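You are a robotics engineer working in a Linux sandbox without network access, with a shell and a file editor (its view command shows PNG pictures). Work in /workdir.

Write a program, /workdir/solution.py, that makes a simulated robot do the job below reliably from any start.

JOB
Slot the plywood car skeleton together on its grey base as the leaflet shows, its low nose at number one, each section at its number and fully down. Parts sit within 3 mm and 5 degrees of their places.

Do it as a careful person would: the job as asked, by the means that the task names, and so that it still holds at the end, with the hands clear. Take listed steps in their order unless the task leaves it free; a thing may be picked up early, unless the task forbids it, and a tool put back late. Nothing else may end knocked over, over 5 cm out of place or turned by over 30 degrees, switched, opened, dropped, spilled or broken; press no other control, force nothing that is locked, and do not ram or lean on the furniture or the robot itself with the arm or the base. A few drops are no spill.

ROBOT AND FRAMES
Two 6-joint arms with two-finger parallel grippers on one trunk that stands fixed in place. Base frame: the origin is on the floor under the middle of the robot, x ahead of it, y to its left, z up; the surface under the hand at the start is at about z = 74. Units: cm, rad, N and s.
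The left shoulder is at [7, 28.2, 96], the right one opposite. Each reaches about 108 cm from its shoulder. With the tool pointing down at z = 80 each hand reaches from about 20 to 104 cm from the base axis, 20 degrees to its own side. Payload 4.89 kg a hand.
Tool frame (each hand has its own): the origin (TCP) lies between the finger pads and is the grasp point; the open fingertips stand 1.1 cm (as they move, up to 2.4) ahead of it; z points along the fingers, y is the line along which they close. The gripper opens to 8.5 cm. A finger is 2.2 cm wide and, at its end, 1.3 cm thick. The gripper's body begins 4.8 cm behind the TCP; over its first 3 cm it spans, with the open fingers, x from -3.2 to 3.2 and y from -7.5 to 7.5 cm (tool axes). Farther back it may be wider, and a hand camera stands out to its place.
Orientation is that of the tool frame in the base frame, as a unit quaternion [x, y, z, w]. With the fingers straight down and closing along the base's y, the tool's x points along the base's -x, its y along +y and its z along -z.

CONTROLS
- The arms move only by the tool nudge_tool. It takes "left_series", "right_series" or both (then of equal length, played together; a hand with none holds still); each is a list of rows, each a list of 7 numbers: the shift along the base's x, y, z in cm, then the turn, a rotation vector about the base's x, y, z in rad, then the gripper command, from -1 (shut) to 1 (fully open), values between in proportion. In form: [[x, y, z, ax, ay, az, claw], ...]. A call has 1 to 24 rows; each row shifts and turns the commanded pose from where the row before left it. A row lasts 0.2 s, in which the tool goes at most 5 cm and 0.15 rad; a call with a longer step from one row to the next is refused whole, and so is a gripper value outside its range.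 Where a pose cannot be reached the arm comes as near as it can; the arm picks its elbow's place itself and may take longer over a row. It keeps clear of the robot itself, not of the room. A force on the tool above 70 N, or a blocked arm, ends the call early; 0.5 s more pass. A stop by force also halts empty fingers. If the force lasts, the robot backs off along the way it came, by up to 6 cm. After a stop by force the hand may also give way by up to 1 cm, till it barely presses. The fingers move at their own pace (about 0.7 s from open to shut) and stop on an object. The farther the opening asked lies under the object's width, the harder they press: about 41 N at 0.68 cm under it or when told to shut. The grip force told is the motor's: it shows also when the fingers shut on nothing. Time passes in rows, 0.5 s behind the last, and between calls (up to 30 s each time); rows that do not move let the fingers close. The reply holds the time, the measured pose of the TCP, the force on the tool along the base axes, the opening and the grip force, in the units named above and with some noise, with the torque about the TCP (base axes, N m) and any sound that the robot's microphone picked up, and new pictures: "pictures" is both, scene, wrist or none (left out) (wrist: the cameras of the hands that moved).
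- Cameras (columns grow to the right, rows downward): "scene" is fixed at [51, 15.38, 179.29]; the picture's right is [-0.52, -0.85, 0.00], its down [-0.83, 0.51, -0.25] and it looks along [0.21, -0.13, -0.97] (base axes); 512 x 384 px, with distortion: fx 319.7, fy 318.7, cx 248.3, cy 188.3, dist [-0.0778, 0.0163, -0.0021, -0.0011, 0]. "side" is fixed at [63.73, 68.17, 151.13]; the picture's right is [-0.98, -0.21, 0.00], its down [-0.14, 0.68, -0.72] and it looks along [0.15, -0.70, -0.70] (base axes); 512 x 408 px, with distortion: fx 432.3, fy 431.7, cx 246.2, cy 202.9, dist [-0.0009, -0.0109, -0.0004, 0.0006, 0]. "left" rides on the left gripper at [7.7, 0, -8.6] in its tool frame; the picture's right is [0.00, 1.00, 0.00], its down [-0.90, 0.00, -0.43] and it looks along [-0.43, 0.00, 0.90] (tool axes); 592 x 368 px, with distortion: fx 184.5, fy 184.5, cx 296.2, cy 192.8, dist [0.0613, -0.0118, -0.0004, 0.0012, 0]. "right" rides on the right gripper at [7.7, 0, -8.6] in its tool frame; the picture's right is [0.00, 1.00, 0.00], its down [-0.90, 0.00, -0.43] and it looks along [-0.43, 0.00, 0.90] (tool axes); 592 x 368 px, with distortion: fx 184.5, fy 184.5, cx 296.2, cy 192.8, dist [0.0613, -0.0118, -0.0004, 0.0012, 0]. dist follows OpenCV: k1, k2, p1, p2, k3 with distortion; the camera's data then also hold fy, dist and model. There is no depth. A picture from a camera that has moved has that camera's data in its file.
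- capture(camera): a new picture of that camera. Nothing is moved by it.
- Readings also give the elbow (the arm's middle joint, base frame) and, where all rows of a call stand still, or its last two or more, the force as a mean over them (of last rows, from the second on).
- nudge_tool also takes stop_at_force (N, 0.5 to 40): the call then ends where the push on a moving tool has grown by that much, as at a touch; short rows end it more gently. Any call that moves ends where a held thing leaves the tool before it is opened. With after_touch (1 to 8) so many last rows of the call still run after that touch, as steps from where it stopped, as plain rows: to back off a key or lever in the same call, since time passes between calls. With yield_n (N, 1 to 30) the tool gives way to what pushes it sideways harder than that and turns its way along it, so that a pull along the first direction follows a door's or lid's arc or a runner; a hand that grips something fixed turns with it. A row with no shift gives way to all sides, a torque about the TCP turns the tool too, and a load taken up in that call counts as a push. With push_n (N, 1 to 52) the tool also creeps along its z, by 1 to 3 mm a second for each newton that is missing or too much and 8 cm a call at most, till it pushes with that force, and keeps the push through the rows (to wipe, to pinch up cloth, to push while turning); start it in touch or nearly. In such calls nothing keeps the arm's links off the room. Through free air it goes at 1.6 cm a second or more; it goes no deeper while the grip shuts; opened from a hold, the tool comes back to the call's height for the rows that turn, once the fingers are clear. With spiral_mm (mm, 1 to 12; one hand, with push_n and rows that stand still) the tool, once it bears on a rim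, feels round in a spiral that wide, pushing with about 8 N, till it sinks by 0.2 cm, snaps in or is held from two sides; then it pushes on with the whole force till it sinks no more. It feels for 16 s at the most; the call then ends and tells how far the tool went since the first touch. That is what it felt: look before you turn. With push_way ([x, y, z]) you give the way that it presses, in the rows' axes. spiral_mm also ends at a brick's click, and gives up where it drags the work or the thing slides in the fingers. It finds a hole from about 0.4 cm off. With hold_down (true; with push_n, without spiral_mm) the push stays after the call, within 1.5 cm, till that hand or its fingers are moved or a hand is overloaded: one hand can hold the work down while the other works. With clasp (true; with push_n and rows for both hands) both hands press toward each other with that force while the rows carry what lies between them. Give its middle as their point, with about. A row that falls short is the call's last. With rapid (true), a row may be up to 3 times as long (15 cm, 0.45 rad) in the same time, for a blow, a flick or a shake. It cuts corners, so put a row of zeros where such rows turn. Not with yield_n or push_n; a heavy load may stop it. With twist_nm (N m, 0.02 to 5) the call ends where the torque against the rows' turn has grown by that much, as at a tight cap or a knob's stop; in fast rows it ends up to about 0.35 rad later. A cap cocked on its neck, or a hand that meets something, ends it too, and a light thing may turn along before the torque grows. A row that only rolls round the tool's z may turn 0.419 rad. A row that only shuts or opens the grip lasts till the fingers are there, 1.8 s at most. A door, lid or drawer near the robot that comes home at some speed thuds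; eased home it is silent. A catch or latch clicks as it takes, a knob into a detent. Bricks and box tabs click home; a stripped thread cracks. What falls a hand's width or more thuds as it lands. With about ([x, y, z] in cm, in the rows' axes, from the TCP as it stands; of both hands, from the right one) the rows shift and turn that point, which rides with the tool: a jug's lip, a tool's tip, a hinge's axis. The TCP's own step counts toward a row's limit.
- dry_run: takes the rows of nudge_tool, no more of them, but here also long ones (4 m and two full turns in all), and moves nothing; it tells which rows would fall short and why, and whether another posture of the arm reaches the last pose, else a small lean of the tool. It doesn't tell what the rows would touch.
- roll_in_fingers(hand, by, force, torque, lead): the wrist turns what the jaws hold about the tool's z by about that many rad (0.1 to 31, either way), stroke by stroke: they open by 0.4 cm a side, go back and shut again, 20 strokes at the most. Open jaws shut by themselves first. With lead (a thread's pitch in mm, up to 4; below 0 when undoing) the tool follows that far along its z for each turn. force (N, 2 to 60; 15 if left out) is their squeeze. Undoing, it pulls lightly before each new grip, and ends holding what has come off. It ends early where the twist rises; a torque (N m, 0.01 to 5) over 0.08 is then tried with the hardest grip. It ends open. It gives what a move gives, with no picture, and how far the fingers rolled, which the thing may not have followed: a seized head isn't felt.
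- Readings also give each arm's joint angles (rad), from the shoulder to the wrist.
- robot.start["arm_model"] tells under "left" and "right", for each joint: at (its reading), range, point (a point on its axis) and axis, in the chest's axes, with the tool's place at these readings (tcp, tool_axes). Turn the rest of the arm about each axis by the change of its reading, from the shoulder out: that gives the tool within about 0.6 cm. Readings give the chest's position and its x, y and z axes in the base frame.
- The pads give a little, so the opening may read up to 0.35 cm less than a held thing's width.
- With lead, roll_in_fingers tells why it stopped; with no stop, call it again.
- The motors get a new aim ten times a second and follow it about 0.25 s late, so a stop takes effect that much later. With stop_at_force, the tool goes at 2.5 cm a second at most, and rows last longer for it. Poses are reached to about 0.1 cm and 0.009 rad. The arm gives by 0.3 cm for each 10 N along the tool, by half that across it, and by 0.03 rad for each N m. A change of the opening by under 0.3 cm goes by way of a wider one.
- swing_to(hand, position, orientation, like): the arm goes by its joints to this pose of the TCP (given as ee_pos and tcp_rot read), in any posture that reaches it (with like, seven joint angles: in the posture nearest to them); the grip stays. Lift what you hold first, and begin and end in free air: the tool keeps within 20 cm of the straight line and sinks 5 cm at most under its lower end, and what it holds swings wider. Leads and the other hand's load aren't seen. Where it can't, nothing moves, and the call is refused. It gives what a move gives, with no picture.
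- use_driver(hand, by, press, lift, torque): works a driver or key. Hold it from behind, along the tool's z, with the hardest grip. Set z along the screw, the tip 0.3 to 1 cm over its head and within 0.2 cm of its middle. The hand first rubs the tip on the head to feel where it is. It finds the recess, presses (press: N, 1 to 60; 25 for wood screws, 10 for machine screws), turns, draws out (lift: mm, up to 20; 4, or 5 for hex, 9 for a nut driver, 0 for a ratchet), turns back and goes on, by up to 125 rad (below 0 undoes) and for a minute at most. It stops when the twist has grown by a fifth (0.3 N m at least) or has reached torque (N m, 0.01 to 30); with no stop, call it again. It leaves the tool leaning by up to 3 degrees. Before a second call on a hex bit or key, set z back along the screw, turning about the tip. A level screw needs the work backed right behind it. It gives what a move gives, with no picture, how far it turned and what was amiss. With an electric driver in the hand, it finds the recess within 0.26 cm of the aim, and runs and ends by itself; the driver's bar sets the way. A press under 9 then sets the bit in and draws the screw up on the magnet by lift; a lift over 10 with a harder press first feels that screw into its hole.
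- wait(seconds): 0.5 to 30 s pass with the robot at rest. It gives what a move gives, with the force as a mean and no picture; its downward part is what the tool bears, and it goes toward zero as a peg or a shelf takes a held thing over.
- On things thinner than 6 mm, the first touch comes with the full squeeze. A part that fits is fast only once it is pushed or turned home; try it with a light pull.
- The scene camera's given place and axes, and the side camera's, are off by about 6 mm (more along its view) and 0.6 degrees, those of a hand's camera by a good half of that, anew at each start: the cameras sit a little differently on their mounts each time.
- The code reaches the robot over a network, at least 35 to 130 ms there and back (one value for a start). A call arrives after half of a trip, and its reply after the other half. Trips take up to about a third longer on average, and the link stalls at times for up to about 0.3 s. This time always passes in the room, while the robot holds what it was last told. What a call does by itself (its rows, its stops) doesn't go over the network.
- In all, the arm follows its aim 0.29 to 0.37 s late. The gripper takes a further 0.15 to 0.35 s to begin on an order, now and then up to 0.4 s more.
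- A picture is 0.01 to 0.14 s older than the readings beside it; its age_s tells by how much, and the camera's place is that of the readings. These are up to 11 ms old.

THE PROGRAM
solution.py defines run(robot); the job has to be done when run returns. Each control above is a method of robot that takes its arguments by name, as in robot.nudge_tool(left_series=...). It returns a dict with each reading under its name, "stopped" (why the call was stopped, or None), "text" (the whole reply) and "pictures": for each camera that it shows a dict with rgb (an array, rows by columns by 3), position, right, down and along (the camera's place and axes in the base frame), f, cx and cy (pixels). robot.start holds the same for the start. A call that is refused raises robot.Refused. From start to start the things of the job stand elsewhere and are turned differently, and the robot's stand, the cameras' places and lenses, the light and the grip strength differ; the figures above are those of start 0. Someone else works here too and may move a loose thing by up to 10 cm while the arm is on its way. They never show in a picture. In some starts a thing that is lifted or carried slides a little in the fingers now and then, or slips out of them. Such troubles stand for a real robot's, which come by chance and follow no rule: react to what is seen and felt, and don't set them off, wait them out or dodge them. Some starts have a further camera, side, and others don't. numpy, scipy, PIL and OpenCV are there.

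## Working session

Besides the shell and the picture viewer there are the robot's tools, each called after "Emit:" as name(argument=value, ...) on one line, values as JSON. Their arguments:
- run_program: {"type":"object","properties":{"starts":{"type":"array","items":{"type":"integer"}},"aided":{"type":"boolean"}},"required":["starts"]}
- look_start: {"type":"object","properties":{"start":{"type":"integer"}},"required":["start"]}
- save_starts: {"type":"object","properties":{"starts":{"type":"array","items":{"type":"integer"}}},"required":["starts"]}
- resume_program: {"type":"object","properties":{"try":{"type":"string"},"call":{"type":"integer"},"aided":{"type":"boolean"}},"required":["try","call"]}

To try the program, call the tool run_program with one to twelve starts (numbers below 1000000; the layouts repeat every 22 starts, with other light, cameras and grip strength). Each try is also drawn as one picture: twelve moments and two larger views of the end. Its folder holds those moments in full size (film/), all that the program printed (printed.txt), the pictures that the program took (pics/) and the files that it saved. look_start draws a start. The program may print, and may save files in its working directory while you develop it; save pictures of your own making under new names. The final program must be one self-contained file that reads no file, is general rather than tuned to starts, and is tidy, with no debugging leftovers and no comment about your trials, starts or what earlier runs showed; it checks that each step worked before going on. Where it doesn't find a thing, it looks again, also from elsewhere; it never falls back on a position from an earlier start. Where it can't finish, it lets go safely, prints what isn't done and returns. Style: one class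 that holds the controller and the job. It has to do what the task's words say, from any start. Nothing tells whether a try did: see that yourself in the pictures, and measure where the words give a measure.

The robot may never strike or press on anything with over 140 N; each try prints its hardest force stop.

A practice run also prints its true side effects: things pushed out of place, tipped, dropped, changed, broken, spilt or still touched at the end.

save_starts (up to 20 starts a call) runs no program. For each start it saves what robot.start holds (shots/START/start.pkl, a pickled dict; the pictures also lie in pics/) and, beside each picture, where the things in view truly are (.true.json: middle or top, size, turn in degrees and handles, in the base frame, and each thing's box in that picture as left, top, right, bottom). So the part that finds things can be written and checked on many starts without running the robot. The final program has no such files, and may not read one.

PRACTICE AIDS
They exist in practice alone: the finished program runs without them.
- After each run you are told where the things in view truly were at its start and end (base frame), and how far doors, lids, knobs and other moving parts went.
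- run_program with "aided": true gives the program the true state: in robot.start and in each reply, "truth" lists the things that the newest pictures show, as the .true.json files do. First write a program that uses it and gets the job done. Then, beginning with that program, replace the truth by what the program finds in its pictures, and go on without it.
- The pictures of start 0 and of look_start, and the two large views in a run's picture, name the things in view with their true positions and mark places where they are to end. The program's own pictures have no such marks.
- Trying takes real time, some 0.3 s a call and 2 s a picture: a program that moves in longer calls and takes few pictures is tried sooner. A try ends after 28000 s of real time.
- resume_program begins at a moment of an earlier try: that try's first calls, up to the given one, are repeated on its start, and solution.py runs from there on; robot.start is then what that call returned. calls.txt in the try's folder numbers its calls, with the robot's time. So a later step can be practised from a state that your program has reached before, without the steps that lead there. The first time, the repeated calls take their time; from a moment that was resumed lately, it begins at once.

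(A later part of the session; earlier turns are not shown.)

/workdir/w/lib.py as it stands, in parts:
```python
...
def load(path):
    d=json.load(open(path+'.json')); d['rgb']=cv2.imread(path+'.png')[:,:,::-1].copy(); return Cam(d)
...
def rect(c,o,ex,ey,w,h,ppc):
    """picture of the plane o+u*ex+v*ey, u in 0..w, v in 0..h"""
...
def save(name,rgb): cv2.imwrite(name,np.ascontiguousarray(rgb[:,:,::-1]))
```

View /workdir/w/a.png

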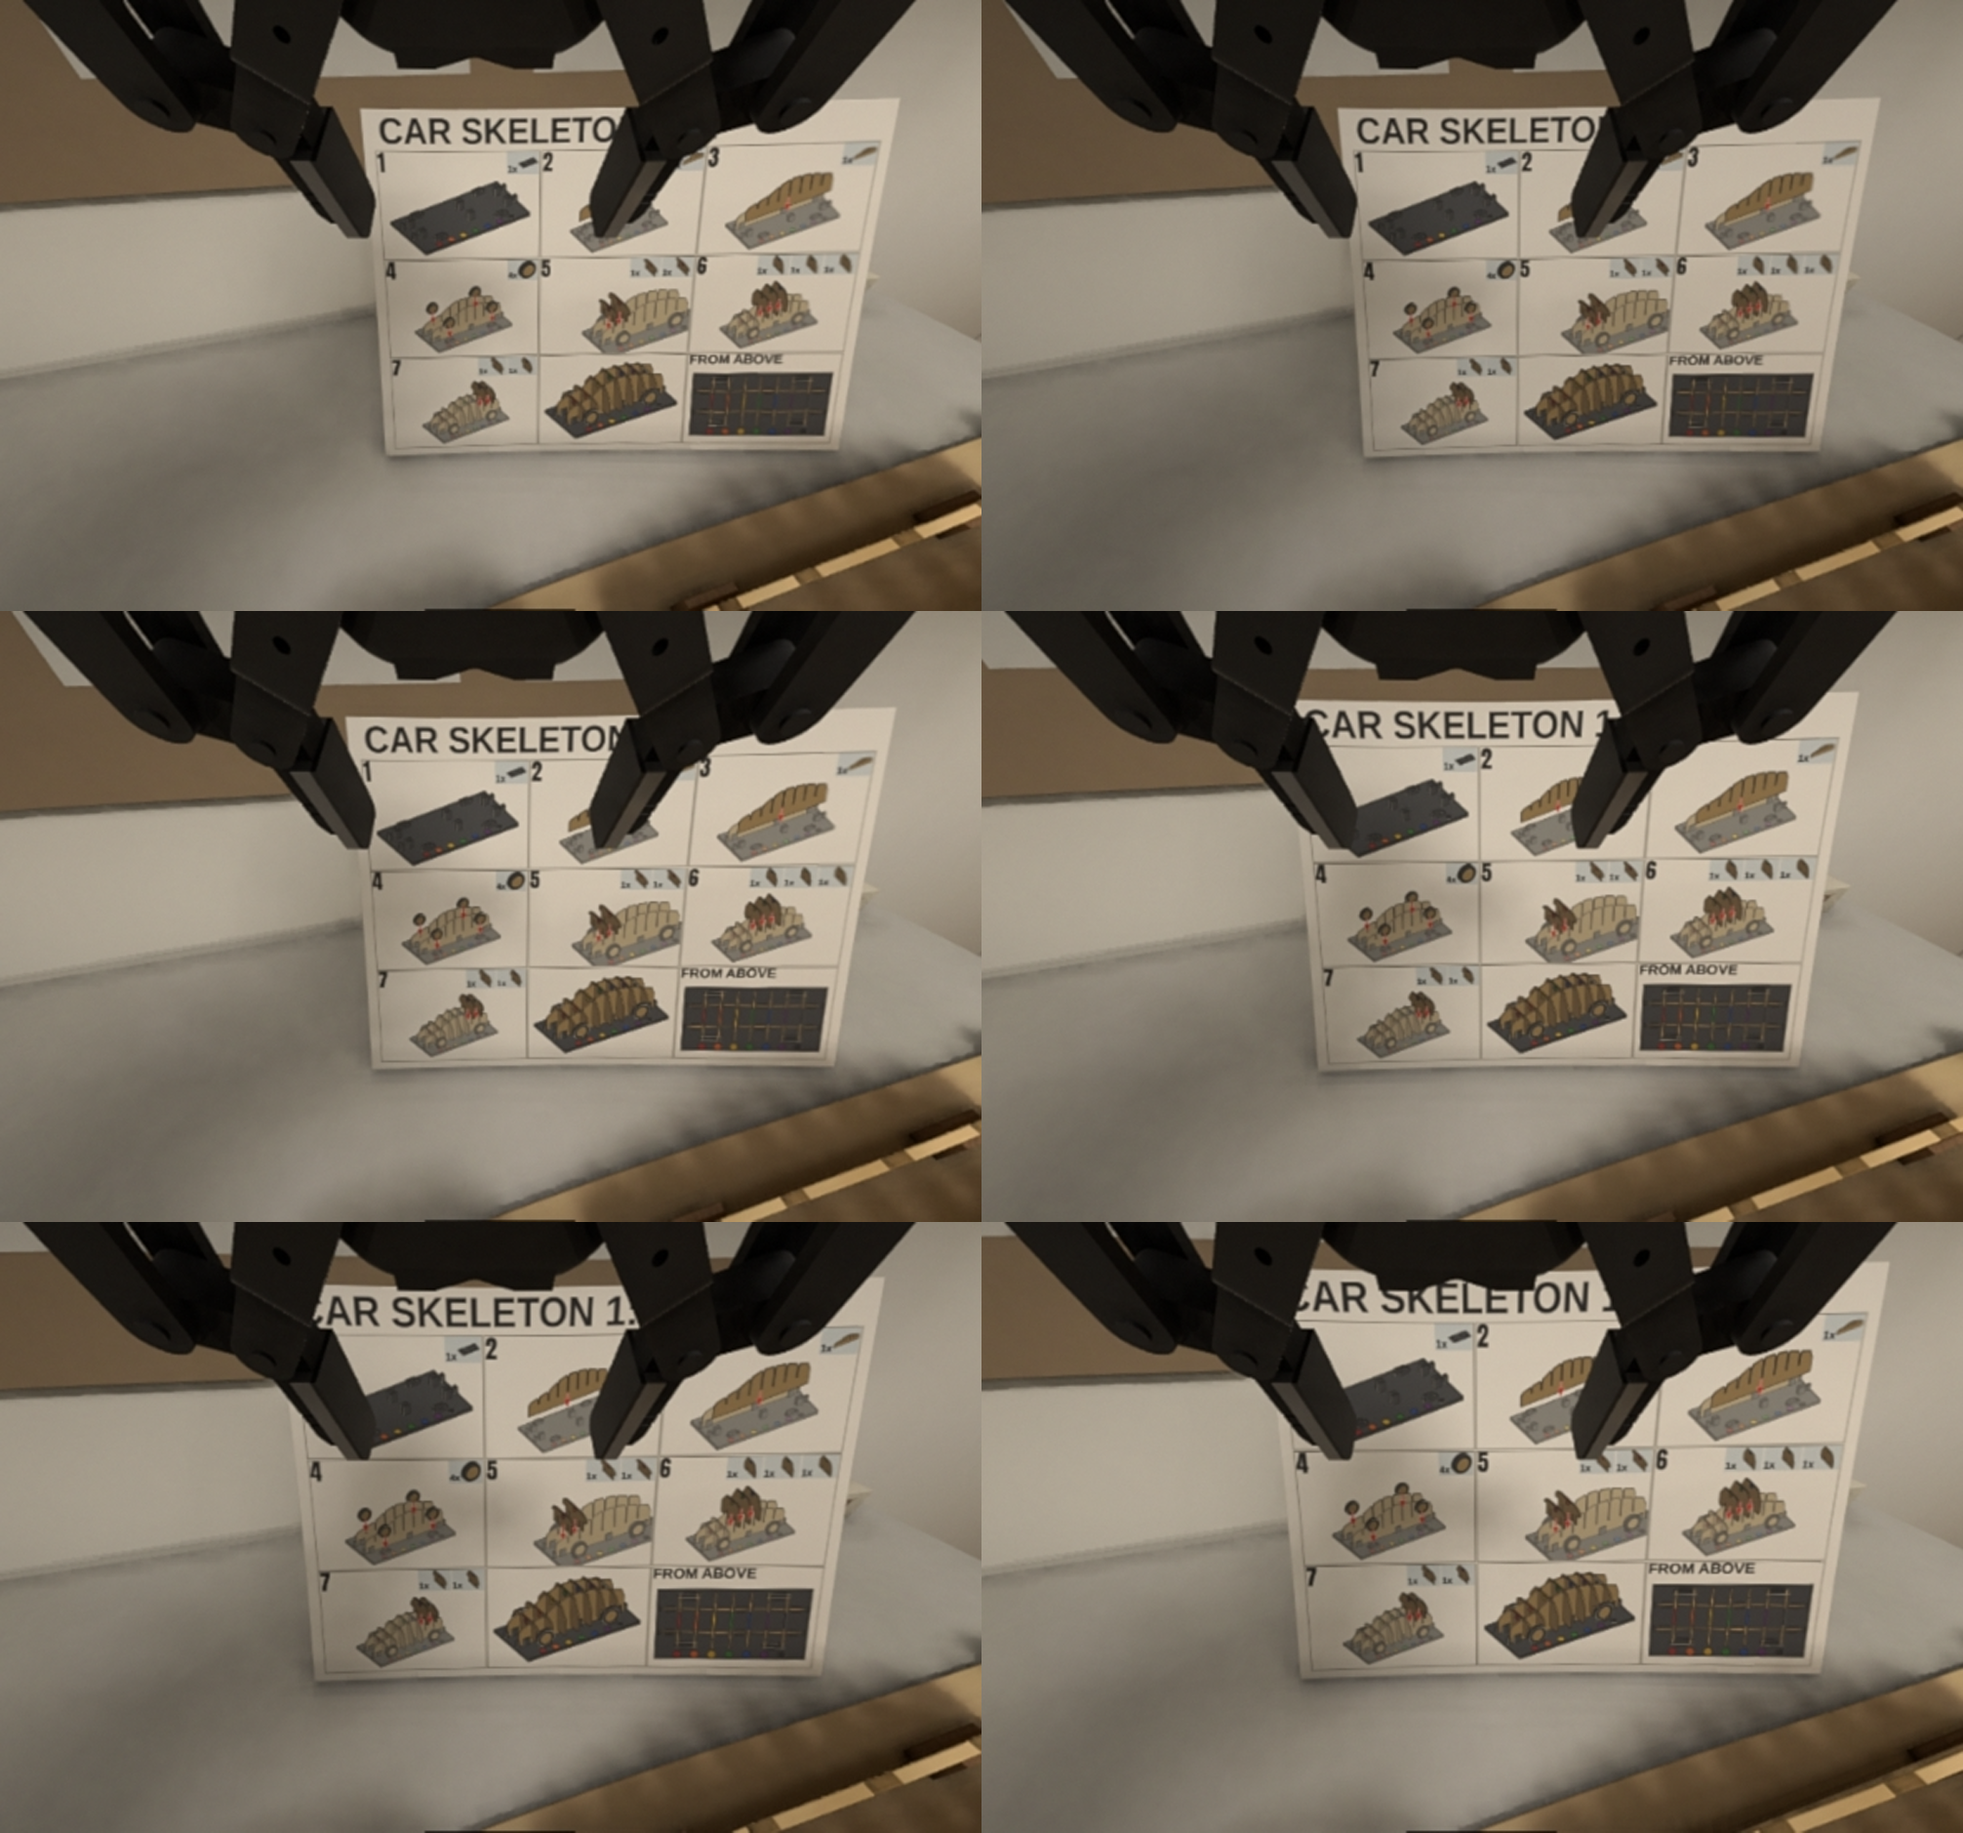

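View /workdir/w/b.png

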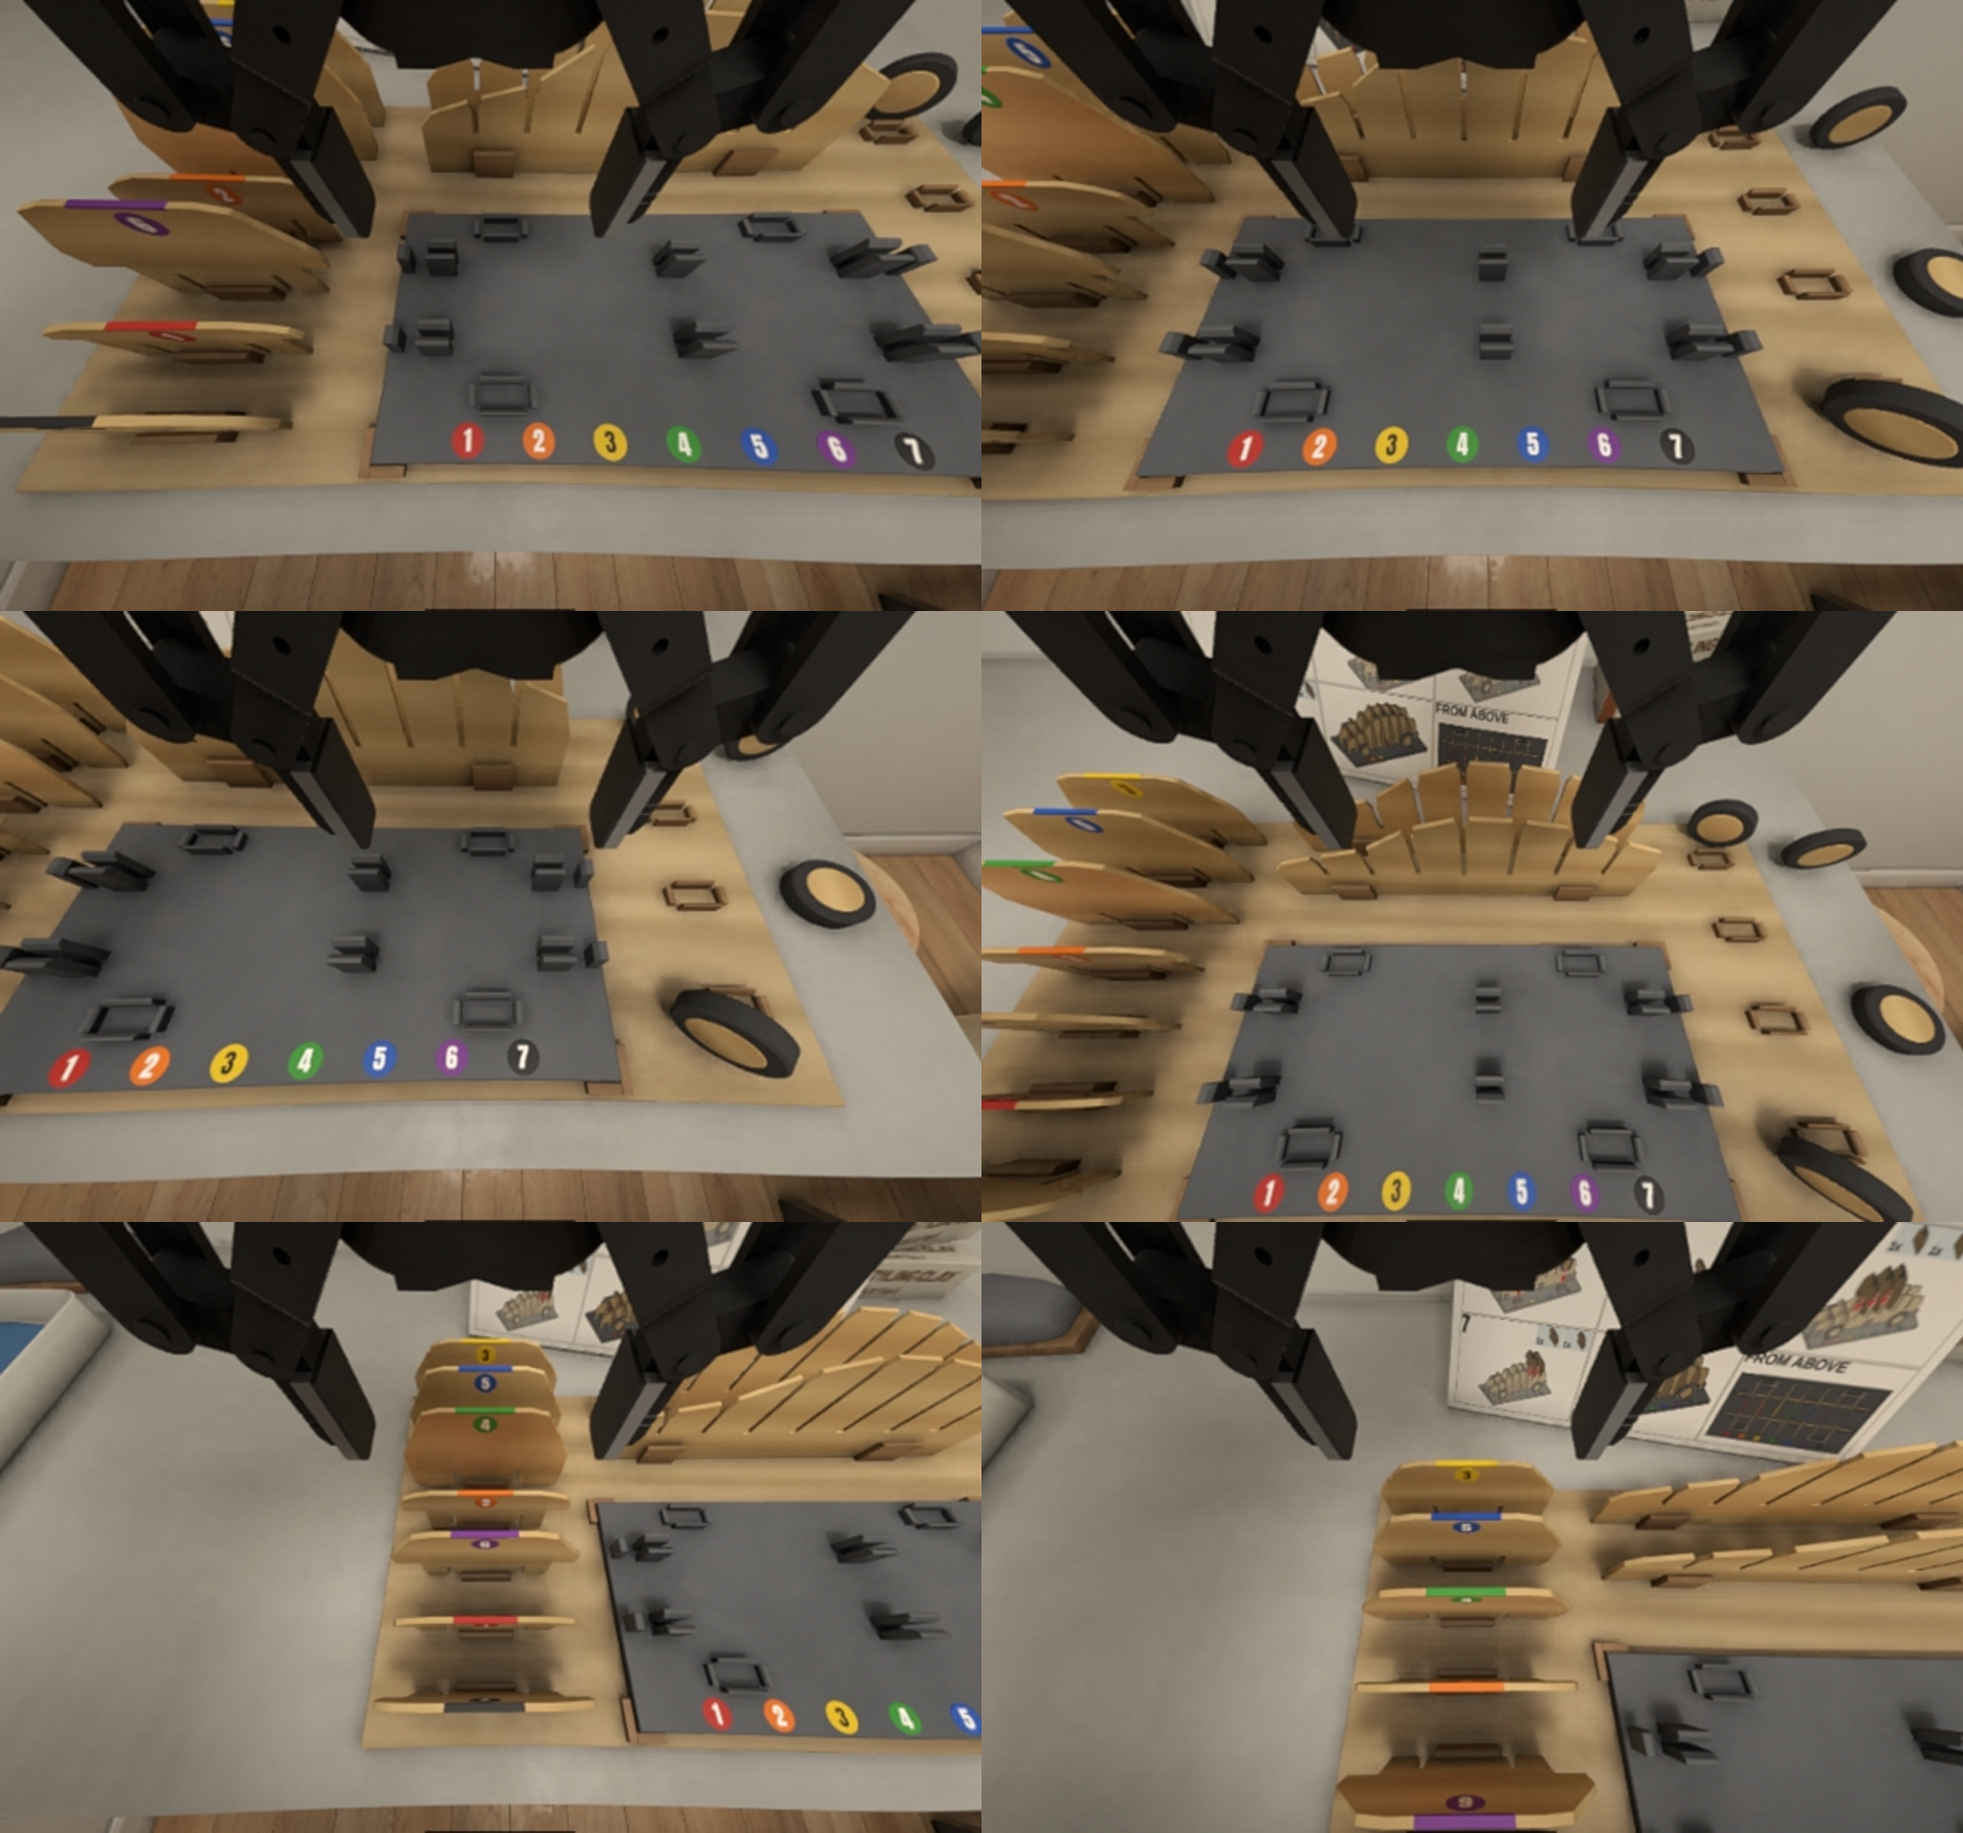

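View /workdir/w/c.png

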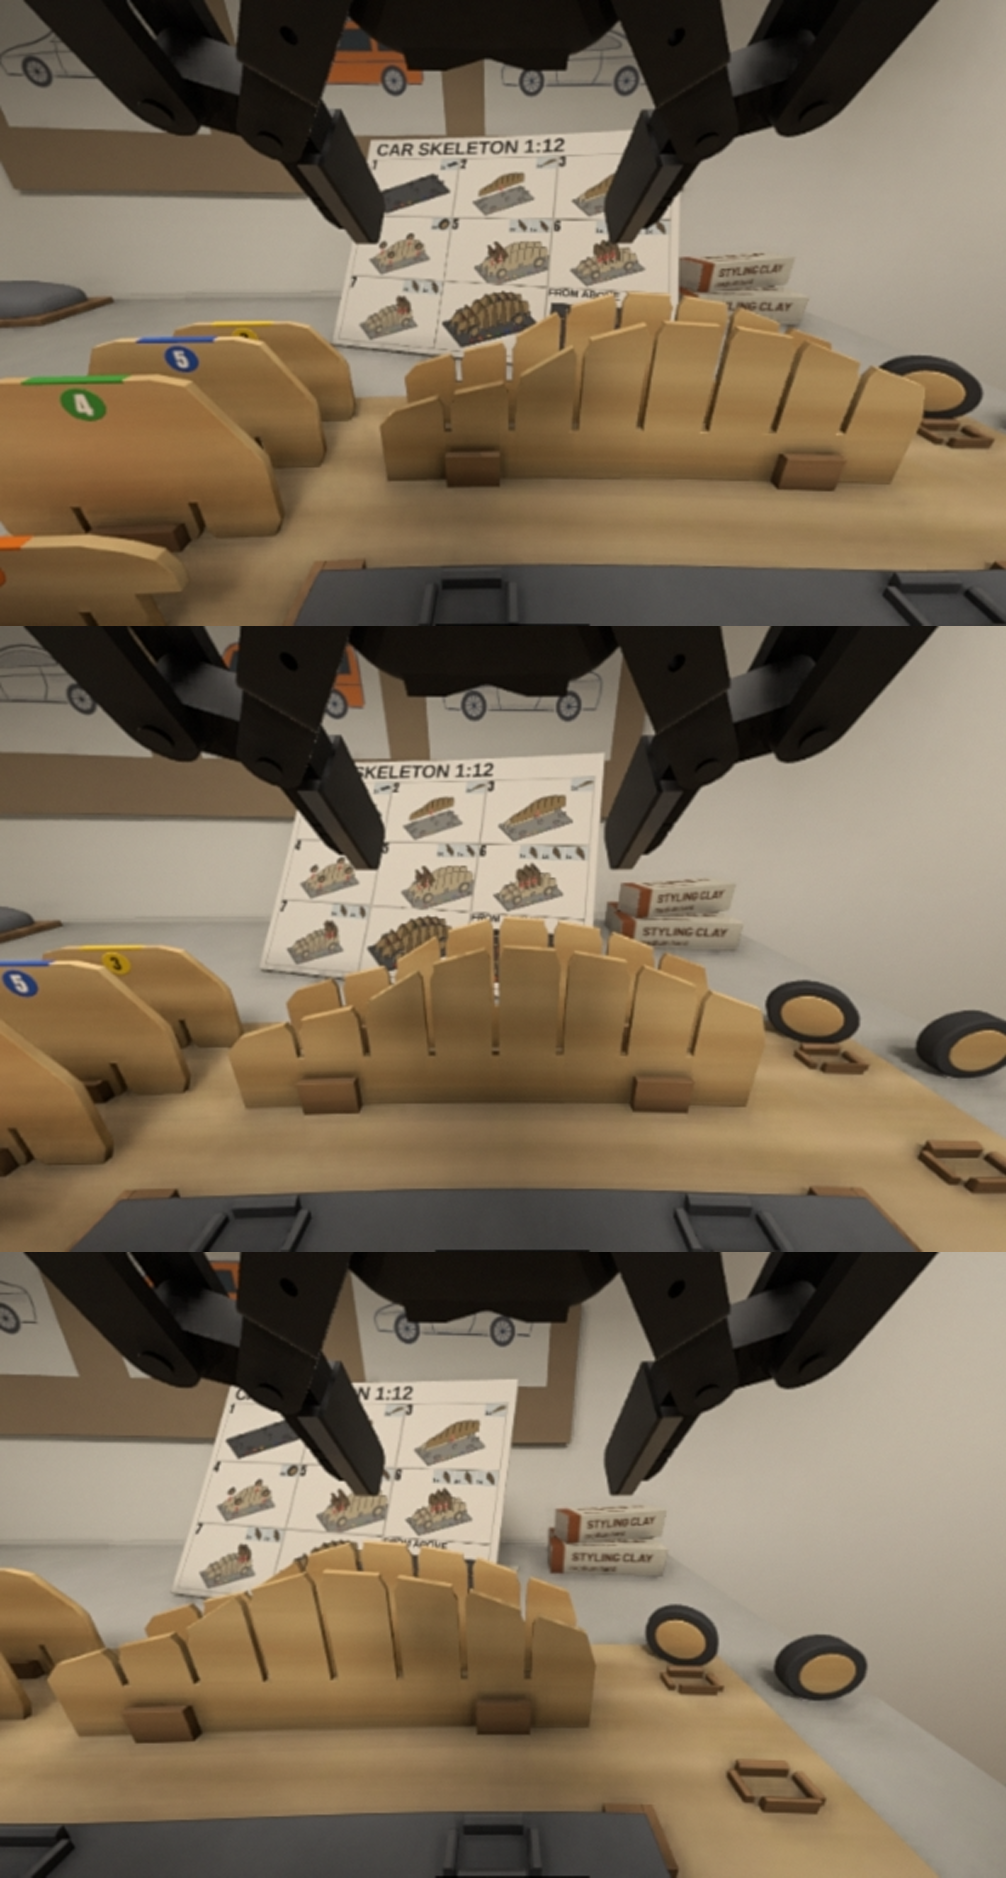

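```bash
cd /workdir; sed -n 2,12p runs/003_start0/printed.txt | cut -c1-250; sed -n 12,40p runs/003_start0/printed.txt | cut -c1-400| grep -v "^left t"; python3 - <<'E'
import sys; sys.path.insert(0,'/workdir/w')
from lib import *
cs=[load(f'/workdir/runs/003_start0/pics/{n:03d}_left') for n in (21,24,28,30)]
d,r=pickle.load(open('/workdir/runs/003_start0/07_left.pkl','rb'))
print({k:v for k,v in d.items() if k!='rgb'}); print({k:v for k,v in r.items() if k not in('text','truth')})
# triangulate number centres
import cv2
def blobs(c):
    hsv=cv2.cvtColor(c.rgb,cv2.COLOR_RGB2HSV).astype(int)
    return hsv
for z in (75.6,):
    ims=[rect(c,(83,21,z),(0,-1,0),(-1,0,0),41,22,24) for c in cs]
    save('/workdir/w/a.png',np.vstack([np.hstack(ims[:2]),np.hstack(ims[2:])]))
E
```

```text
right t 1.8 aim [ 58 -35 108] err [ 0.23  0.03 -0.1 ] [0.004 0.    0.   ] F [0.1, 0.3, -0.7] op 8.53
left t 3.3 aim [ 70  25 108] err [-0.1  -0.01 -0.28] [0.    0.004 0.004] F [0.7, 0.1, 0.4] op 8.54
left t 6.1 aim [113.11  22.89  98.01] err [-9.8   0.49  2.45] [-0.003 -0.008 -0.007] F [0.0, 0.5, -0.3] op 8.54
left t 7.1 aim [110.23  11.25  98.01] err [-6.87 11.85  2.36] [-0.001 -0.01  -0.006] F [-0.1, 0.9, -0.2] op 8.54
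left t 8.1 aim [107.35  -0.39  98.01] err [-4.01 22.64  2.16] [-0.003 -0.012  0.002] F [0.4, -0.2, -0.7] op 8.54
left t 9.1 aim [102.98   0.69  90.22] err [ 0.16 18.85  8.8 ] [-0.001 -0.015  0.   ] F [-0.2, 0.2, 0.2] op 8.54
left t 10.1 aim [105.86  12.33  90.22] err [-2.52  6.08  7.24] [-0.003 -0.018 -0.   ] F [0.0, -0.7, 0.5] op 8.54
left t 11.2 aim [108.74  23.97  90.22] err [-5.02 -4.87  6.42] [-0.003 -0.018 -0.   ] F [-0.4, 0.2, 0.4] op 8.54
time: 11.2
left_ee_pos: [103.72, 19.1, 96.64]
left_tcp_rot: [0.119, 0.967, -0.027, 0.224]
left_tcp_rot: [0.119, 0.967, -0.027, 0.224]
left_wrist_force: [-0.4, 0.2, 0.4]
left_ft_torque: [-0.01, -0.02, 0.02]
left_opening: 8.54
left_grip_force: 0.1
left_joint angles: [0.079, 1.339, 0.0, 0.019, 1.81, 1.499, -0.148]
left_elbow: [47.51, 37.86, 105.76]
left hand out of reach, approached as far as the arm can: row 1 (row 1: joint 3 at its end (1 is at the shoulder); short by 2.4 cm and 0.0 rad)
right_ee_pos: [58.24, -34.95, 107.89]
right_tcp_rot: [0.0, 1.0, 0.0, 0.0]
right_wrist_force: [-0.3, -0.6, 0.5]
right_ft_torque: [0.0, 0.02, 0.02]
right_opening: 8.53
right_grip_force: 0.1
right_joint angles: [-0.124, 0.054, 0.0, 1.679, 1.731, 1.571, -0.122]
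right_elbow: [8.58, -41.28, 138.34]
left joints allow a turn about the tool's z of: [2.793, -3.142]
chest position: [-0.0, -0.0, 95.99]
chest axes: [[1.0, 0.0, 0.0], [0.0, 1.0, 0.0], [0.0, 0.0, 1.0]]
{'position': array([64.2 , 12.05, 96.52]), 'right': array([-0.0069,  1.    , -0.0012]), 'down': array([0.903 , 0.0068, 0.4296]), 'along': array([ 0.4296,  0.0019, -0.9031]), 'f': 184.5, 'cx': 296.2, 'cy': 192.8, 'fy': 184.5, 'dist': array([ 0.0613, -0.0118, -0.0004,  0.0012,  0.    ]), 'model': 'radial', 'age_s': 0.11}
{'stopped': None, 'taken': ''}
```

View /workdir/w/a.png

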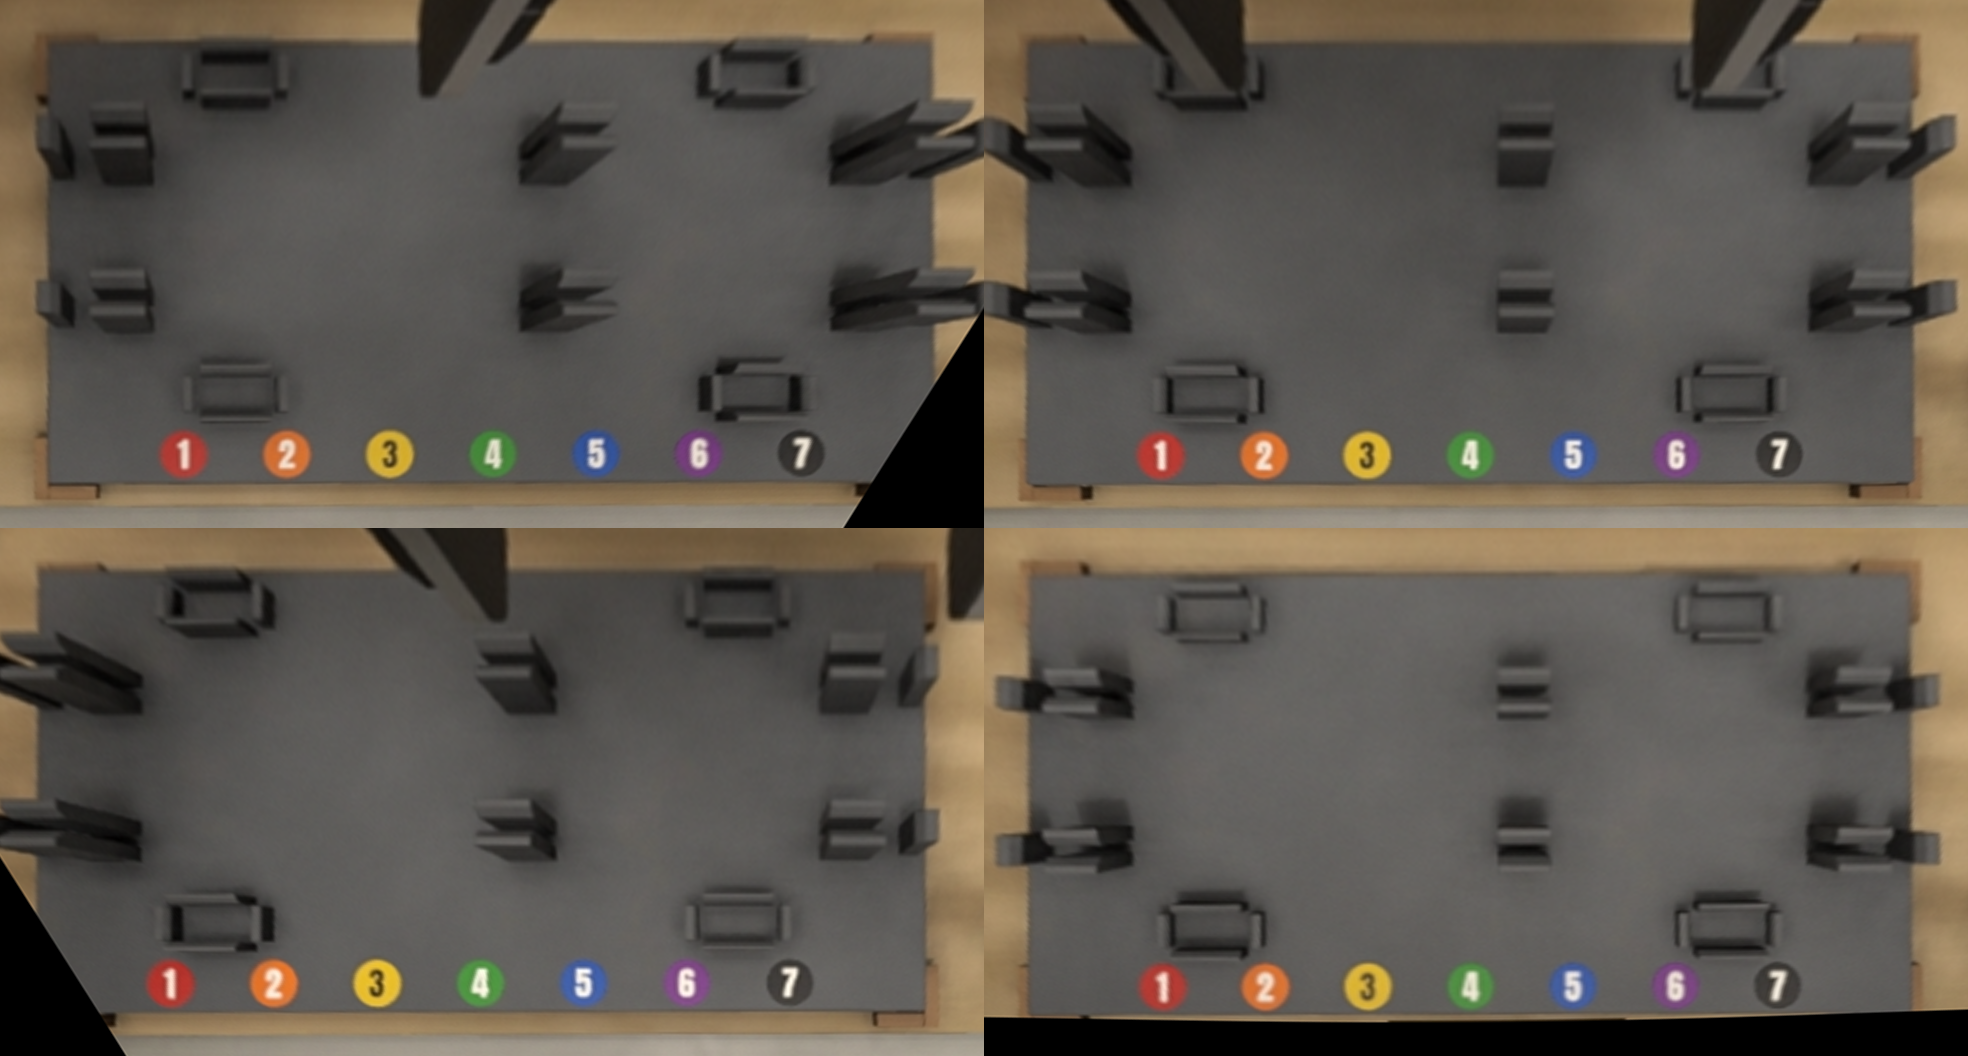

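```bash
cd /workdir; cat > w/motion.py <<'E'
import numpy as np, cv2, json, pickle
from scipy.spatial.transform import Rotation as Rot
DOWN=Rot.from_quat([0,1,0,0])
CAMP=np.array([7.7,0,-8.6]); CAMR=np.array([[0,1,0],[-0.903,0,-0.43],[-0.43,0,0.903]])
def yawR(deg,pitch=0,roll=0): return Rot.from_euler('z',deg,degrees=True)*Rot.from_euler('y',-pitch,degrees=True)*Rot.from_euler('x',roll,degrees=True)*DOWN
class M:
    def __init__(s,robot):
        s.r=robot; s.last=robot.start; s.grip={'left':1.,'right':1.}; s.n=0
        s.cmd={h:s.pose(h) for h in('left','right')}
    def pose(s,h): return np.array(s.last[h+'_ee_pos'],float),Rot.from_quat(s.last[h+'_tcp_rot'])
    def go(s,h,p,R=None,g=None,step=4.0,turn=0.14,hold=0,quiet=False,**kw):
        p0,R0=s.cmd[h]; p=np.array(p,float)
        if R is None: R=R0
        if g is not None: s.grip[h]=g
        d=p-p0; w=(R*R0.inv()).as_rotvec()
        n=int(max(1,np.ceil(np.linalg.norm(d)/step),np.ceil(np.linalg.norm(w)/turn)))
        rows=[list(map(float,[*(d/n),*(w/n),s.grip[h]]))]*n+[[0,0,0,0,0,0,s.grip[h]]]*hold
        s.cmd[h]=(p,R)
        while rows:
            s.last=s.r.nudge_tool(**{h+'_series':rows[:24]},**kw); rows=rows[24:]
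            if s.last['stopped'] or 'out of reach' in s.last['text']:
                print('STOPPED',s.last['stopped'],[l for l in s.last['text'].split('\n') if not l.startswith(('left_','right_','chest','time'))]); s.cmd[h]=s.pose(h); break
        q,Q=s.pose(h)
        if not quiet: print(h[0],s.last['time'],np.round(p,2),'e',np.round(q-p,2),np.round((Q*R.inv()).as_rotvec()*1000).astype(int),'F',s.last[h+'_wrist_force'],'op',s.last[h+'_opening'])
        return s.last
    def snap(s,cam,name=None):
        r=s.r.capture(camera=cam); d=r['pictures'][cam]
        s.n+=1; name=name or f'{s.n:02d}_{cam}'
        pickle.dump((d,{k:v for k,v in s.last.items() if k!='pictures'}),open(name+'.pkl','wb'))
        return d
    def look(s,h,campos,R,g=None):
        s.go(h,np.array(campos)-R.apply(CAMP),R,g,hold=2); return s.snap(h)
E
cat w/motion.py > solution.py; cat >> solution.py <<'E'
def run(robot):
    m=M(robot)
    m.go('right',[58,-40,105],hold=2)
    h='left'
    p=np.array([72,10,95.])
    m.go(h,p); m.go(h,p); m.go(h,p,hold=3)
    for d in [(0.1,0,0),(0.1,0,0),(0.1,0,0),(-0.1,0,0),(-0.1,0,0),(-0.1,0,0),(0,.1,0),(0,.1,0),(0,-.1,0),(0,-.1,0),(0,0,-1),(0,0,-1),(0,0,-3),(0,0,1),(0,0,4),(5,0,0),(-5,0,0),(0,5,0),(0,-5,0)]:
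        p=p+d; m.go(h,p,hold=1)
    for h,sg in(('left',1),('right',-1)):
        for yaw,pit,c in [(0,0,(64,9,94)),(0,0,(64,-8,94)),(0,0,(66,0.5,102)),(0,30,(56,0.5,96)),(60,0,(67,-4,98)),(90,0,(70,-8,96)),(90,0,(66,2,93)),(45,20,(60,-8,96)),(-45,20,(60,8,96)),(-90,0,(70,9,96)),(-90,0,(66,0,93)),(-90,35,(72,14,98)),(0,-20,(76,0.5,98))]:
            m.look(h,c,yawR(yaw,pit))
        m.go(h,[58,40*sg,105],yawR(0))
    m.snap('scene'); m.snap('side')
E
```

```text
(no output)
```

Emit:
run_program(starts=[0])

```text
start 0: the program ran to its end; ended at 101 s after 79 calls; force stops 0; side effects: none; picture: runs/004_start0/film.png
truly, at the start (base frame, cm): wooden wheel disc middle [65.5, -23.4, 77.5], turned -131.0 degrees; wooden wheel disc middle [75.5, -35.8, 74.7], turned 178.0 degrees; wooden wheel disc middle [93.9, -26.0, 77.5], turned 57.0 degrees; wooden wheel disc middle [91.1, -35.2, 76.7], turned 86.0 degrees; plywood side profile middle [87.1, 0.5, 80.7], turned -90.0 degrees; plywood side profile middle [92.6, 0.5, 80.7], turned -90.0 degrees; plywood section middle [69.7, 29.5, 77.6], turned -90.0 degrees; plywood section middle [79.1, 29.5, 78.1], turned -90.0 degrees; plywood section middle [93.2, 29.5, 79.4], turned -90.0 degrees; plywood section middle [83.8, 29.5, 80.1], turned -90.0 degrees; plywood section middle [88.5, 29.5, 79.9], turned -90.0 degrees; plywood section middle [74.4, 29.5, 79.5], turned -90.0 degrees; plywood section middle [65.0, 29.5, 78.7], turned -90.0 degrees; grey skeleton base middle [72.0, 0.5, 76.7], turned -90.0 degrees; skeleton project board middle [79.1, 4.0, 75.7], turned -90.0 degrees
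truly, at the end (base frame, cm): wooden wheel disc middle [65.5, -23.4, 77.5], turned -131.0 degrees; wooden wheel disc middle [75.5, -35.8, 74.7], turned 178.0 degrees; wooden wheel disc middle [93.9, -26.0, 77.5], turned 57.0 degrees; wooden wheel disc middle [91.1, -35.2, 76.7], turned 86.0 degrees; plywood side profile middle [87.1, 0.5, 80.7], turned -90.0 degrees; plywood side profile middle [92.6, 0.5, 80.7], turned -90.0 degrees; plywood section middle [69.7, 29.5, 77.6], turned -90.0 degrees; plywood section middle [79.1, 29.5, 78.1], turned -90.0 degrees; plywood section middle [93.2, 29.5, 79.4], turned -90.0 degrees; plywood section middle [83.8, 29.5, 80.1], turned -90.0 degrees; plywood section middle [88.5, 29.5, 79.9], turned -90.0 degrees; plywood section middle [74.4, 29.5, 79.5], turned -90.0 degrees; plywood section middle [65.0, 29.5, 78.7], turned -90.0 degrees
8.54
l 40.6 [70.85  2.67 89.4 ] e [-0.    0.06 -0.06] [1 3 2] F [-0.9, 0.2, 0.6] op 8.54
l 42.6 [70.  -0.3 87.4] e [ 0.15 -0.03  0.  ] [-1  1  3] F [-0.3, 0.7, 0.6] op 8.54
l 44.5 [66.   9.7 84.4] e [-0.02 -0.07  0.02] [-1  1  3] F [0.0, -0.8, 0.4] op 8.54
l 47.1 [67.2  -0.8  90.55] e [-0.02 -0.05 -0.01] [4 2 4] F [-0.2, -0.1, 0.1] op 8.54
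l 50.7 [67.2   0.8  90.55] e [ 0.04 -0.05  0.04] [-3  2  1] F [-0.6, -0.2, -0.1] op 8.54
l 53.3 [70.   1.3 87.4] e [ 0.05 -0.06  0.  ] [0 0 3] F [-0.5, -0.1, -0.2] op 8.54
l 55.1 [66.  -7.7 84.4] e [-0.19 -0.01  0.05] [0 0 3] F [-0.2, 0.1, -0.3] op 8.54
l 57.3 [72.    2.76 95.37] e [-0.12  0.08 -0.15] [-1 -4  6] F [0.1, -0.4, 0.7] op 8.54
STOPPED None ['left hand out of reach, approached as far as the arm can: row 13 (row 13: joint 3 at its end (1 is at the shoulder); short by 1.0 cm and 0.122 rad)', "left joints allow a turn about the tool's z of: [3.142, -2.793]"]
l 60.8 [80.29  0.5  87.29] e [-0.66  0.24  0.57] [ -53  -58 -104] F [0.0, 0.7, 0.0] op 8.54
l 64.2 [ 58.  40. 105.] e [ 0.04 -0.07  0.02] [-4  0  2] F [0.7, 0.1, -0.4] op 8.54
r 68.2 [71.7  9.  85.4] e [ 0.02  0.04 -0.1 ] [0 0 0] F [-0.1, 0.2, -1.0] op 8.53
r 70.4 [71.7 -8.  85.4] e [-0.11  0.09 -0.15] [2 0 0] F [-0.6, -0.4, -0.1] op 8.53
r 72.2 [73.7  0.5 93.4] e [ 0.03  0.04 -0.2 ] [0 0 0] F [0.4, -0.1, 0.2] op 8.53
r 74.2 [66.97  0.5  92.4 ] e [0.   0.04 0.08] [4 4 1] F [0.0, -0.1, 0.0] op 8.53
r 77.2 [70.85  2.67 89.4 ] e [0.06 0.05 0.04] [ 1  3 -2] F [0.1, -0.6, 0.7] op 8.53
r 79.2 [70.  -0.3 87.4] e [0.07 0.04 0.02] [ 1  4 -6] F [0.0, 0.5, -1.0] op 8.53
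r 81.1 [66.   9.7 84.4] e [ 0.07 -0.03 -0.09] [ 1  4 -6] F [0.0, -0.1, 0.2] op 8.53
r 83.7 [67.2  -0.8  90.55] e [-0.02 -0.11  0.03] [3 0 1] F [-0.1, -1.4, -0.6] op 8.53
r 87.3 [67.2   0.8  90.55] e [ 0.01 -0.08  0.04] [3 2 5] F [-0.1, 0.5, 0.2] op 8.53
r 89.9 [70.   1.3 87.4] e [ 0.04 -0.02  0.02] [ 0 -6 -3] F [0.0, 0.8, 0.3] op 8.53
r 91.8 [66.  -7.7 84.4] e [-0.16  0.05  0.1 ] [ 0 -6 -3] F [0.4, 0.0, 0.1] op 8.53
r 94.0 [72.    2.76 95.37] e [-0.04 -0.03  0.08] [ 4 -2  7] F [-0.6, 0.2, -1.3] op 8.53
STOPPED None ['right hand out of reach, approached as far as the arm can: row 12 (row 12: joint 3 at its end (1 is at the shoulder); short by 0.8 cm and 0.105 rad)', "right joints allow a turn about the tool's z of: [2.443, -3.491]"]
r 97.2 [80.29  0.5  87.29] e [-1.09  0.23  1.1 ] [ -96 -109 -197] F [0.1, -0.1, 1.1] op 8.53
r 100.8 [ 58. -40. 105.] e [-0.28 -0.1   0.25] [2 0 4] F [0.0, 0.4, -0.2] op 8.53
```

```bash
cd /workdir; head -30 runs/004_start0/printed.txt | cut -c1-200
```

```text
r 2.4 [ 58. -40. 105.] e [ 0.28  0.16 -0.09] [2 0 0] F [0.1, 0.5, -0.7] op 8.53
l 4.7 [72. 10. 95.] e [ 0.18 -0.08 -0.19] [2 2 0] F [0.7, 0.0, 0.2] op 8.54
l 5.7 [72. 10. 95.] e [ 0.18 -0.04 -0.17] [0 0 0] F [-0.6, 0.1, 0.8] op 8.54
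l 7.2 [72. 10. 95.] e [ 0.18 -0.04 -0.18] [0 0 0] F [0.1, 0.4, -0.3] op 8.54
l 8.3 [72.1 10.  95. ] e [ 0.11  0.04 -0.2 ] [0 0 0] F [0.3, 0.2, -0.2] op 8.54
l 9.5 [72.2 10.  95. ] e [ 0.09 -0.01 -0.09] [0 0 0] F [-0.5, 1.0, 0.4] op 8.54
l 10.6 [72.3 10.  95. ] e [-0.01 -0.01 -0.09] [0 0 0] F [0.3, 0.1, -0.3] op 8.54
l 11.8 [72.2 10.  95. ] e [ 0.    0.03 -0.07] [0 0 0] F [0.4, -0.3, -0.2] op 8.54
l 12.9 [72.1 10.  95. ] e [-0.04  0.   -0.06] [0 0 0] F [0.7, -0.5, 0.0] op 8.54
l 14.1 [72. 10. 95.] e [-0.02  0.06 -0.07] [0 0 0] F [0.5, -1.1, 0.2] op 8.54
l 15.2 [72.  10.1 95. ] e [ 0.02  0.05 -0.06] [0 0 0] F [-0.1, -0.5, 0.9] op 8.54
l 16.3 [72.  10.2 95. ] e [-0.06 -0.01 -0.07] [0 0 0] F [0.5, -0.6, 0.2] op 8.54
l 17.4 [72.  10.1 95. ] e [-0.06  0.09 -0.08] [0 0 0] F [0.1, -0.2, -0.6] op 8.54
l 18.6 [72. 10. 95.] e [-0.02  0.07 -0.06] [0 0 0] F [-0.1, 0.2, 0.6] op 8.54
l 19.7 [72. 10. 94.] e [-0.07 -0.02 -0.08] [0 0 0] F [1.2, -0.7, -0.1] op 8.54
l 20.9 [72. 10. 93.] e [-0.07 -0.03 -0.07] [0 0 0] F [0.5, 0.2, -0.3] op 8.54
l 22.0 [72. 10. 90.] e [ 0.02  0.03 -0.1 ] [0 0 0] F [0.1, 0.0, -0.7] op 8.54
l 23.1 [72. 10. 91.] e [ 0.04  0.03 -0.09] [0 0 0] F [-0.1, 0.0, 0.0] op 8.54
l 24.2 [72. 10. 95.] e [ 0.07 -0.14 -0.11] [0 0 0] F [0.3, 0.3, -1.0] op 8.54
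l 25.6 [77. 10. 95.] e [ 0.08 -0.05 -0.04] [ 0  0 -2] F [0.3, 0.0, -0.6] op 8.54
l 26.9 [72. 10. 95.] e [-0.03  0.08 -0.05] [ 0 -2  0] F [-0.8, 0.3, -0.5] op 8.54
l 28.2 [72. 15. 95.] e [ 0.01  0.09 -0.05] [0 0 0] F [-0.1, -0.3, 0.5] op 8.54
l 29.6 [72. 10. 95.] e [-0.02  0.11  0.02] [ 0  0 -2] F [-0.4, 0.1, -0.3] op 8.54
l 31.3 [71.7  9.  85.4] e [-0.11  0.02 -0.02] [0 0 0] F [-0.4, 0.7, 0.5] op 8.54
l 33.5 [71.7 -8.  85.4] e [-0.19  0.15 -0.17] [0 0 0] F [0.7, 0.6, 0.4] op 8.54
l 35.4 [73.7  0.5 93.4] e [-0.13  0.28 -0.2 ] [0 0 0] F [0.3, 0.5, -0.4] op 8.54
l 37.6 [66.97  0.5  92.4 ] e [ 0.02  0.06 -0.02] [-1  4 -2] F [-0.3, -0.1, 0.3] op 8.54
l 40.6 [70.85  2.67 89.4 ] e [-0.    0.06 -0.06] [1 3 2] F [-0.9, 0.2, 0.6] op 8.54
l 42.6 [70.  -0.3 87.4] e [ 0.15 -0.03  0.  ] [-1  1  3] F [-0.3, 0.7, 0.6] op 8.54
l 44.5 [66.   9.7 84.4] e [-0.02 -0.07  0.02] [-1  1  3] F [0.0, -0.8, 0.4] op 8.54
```

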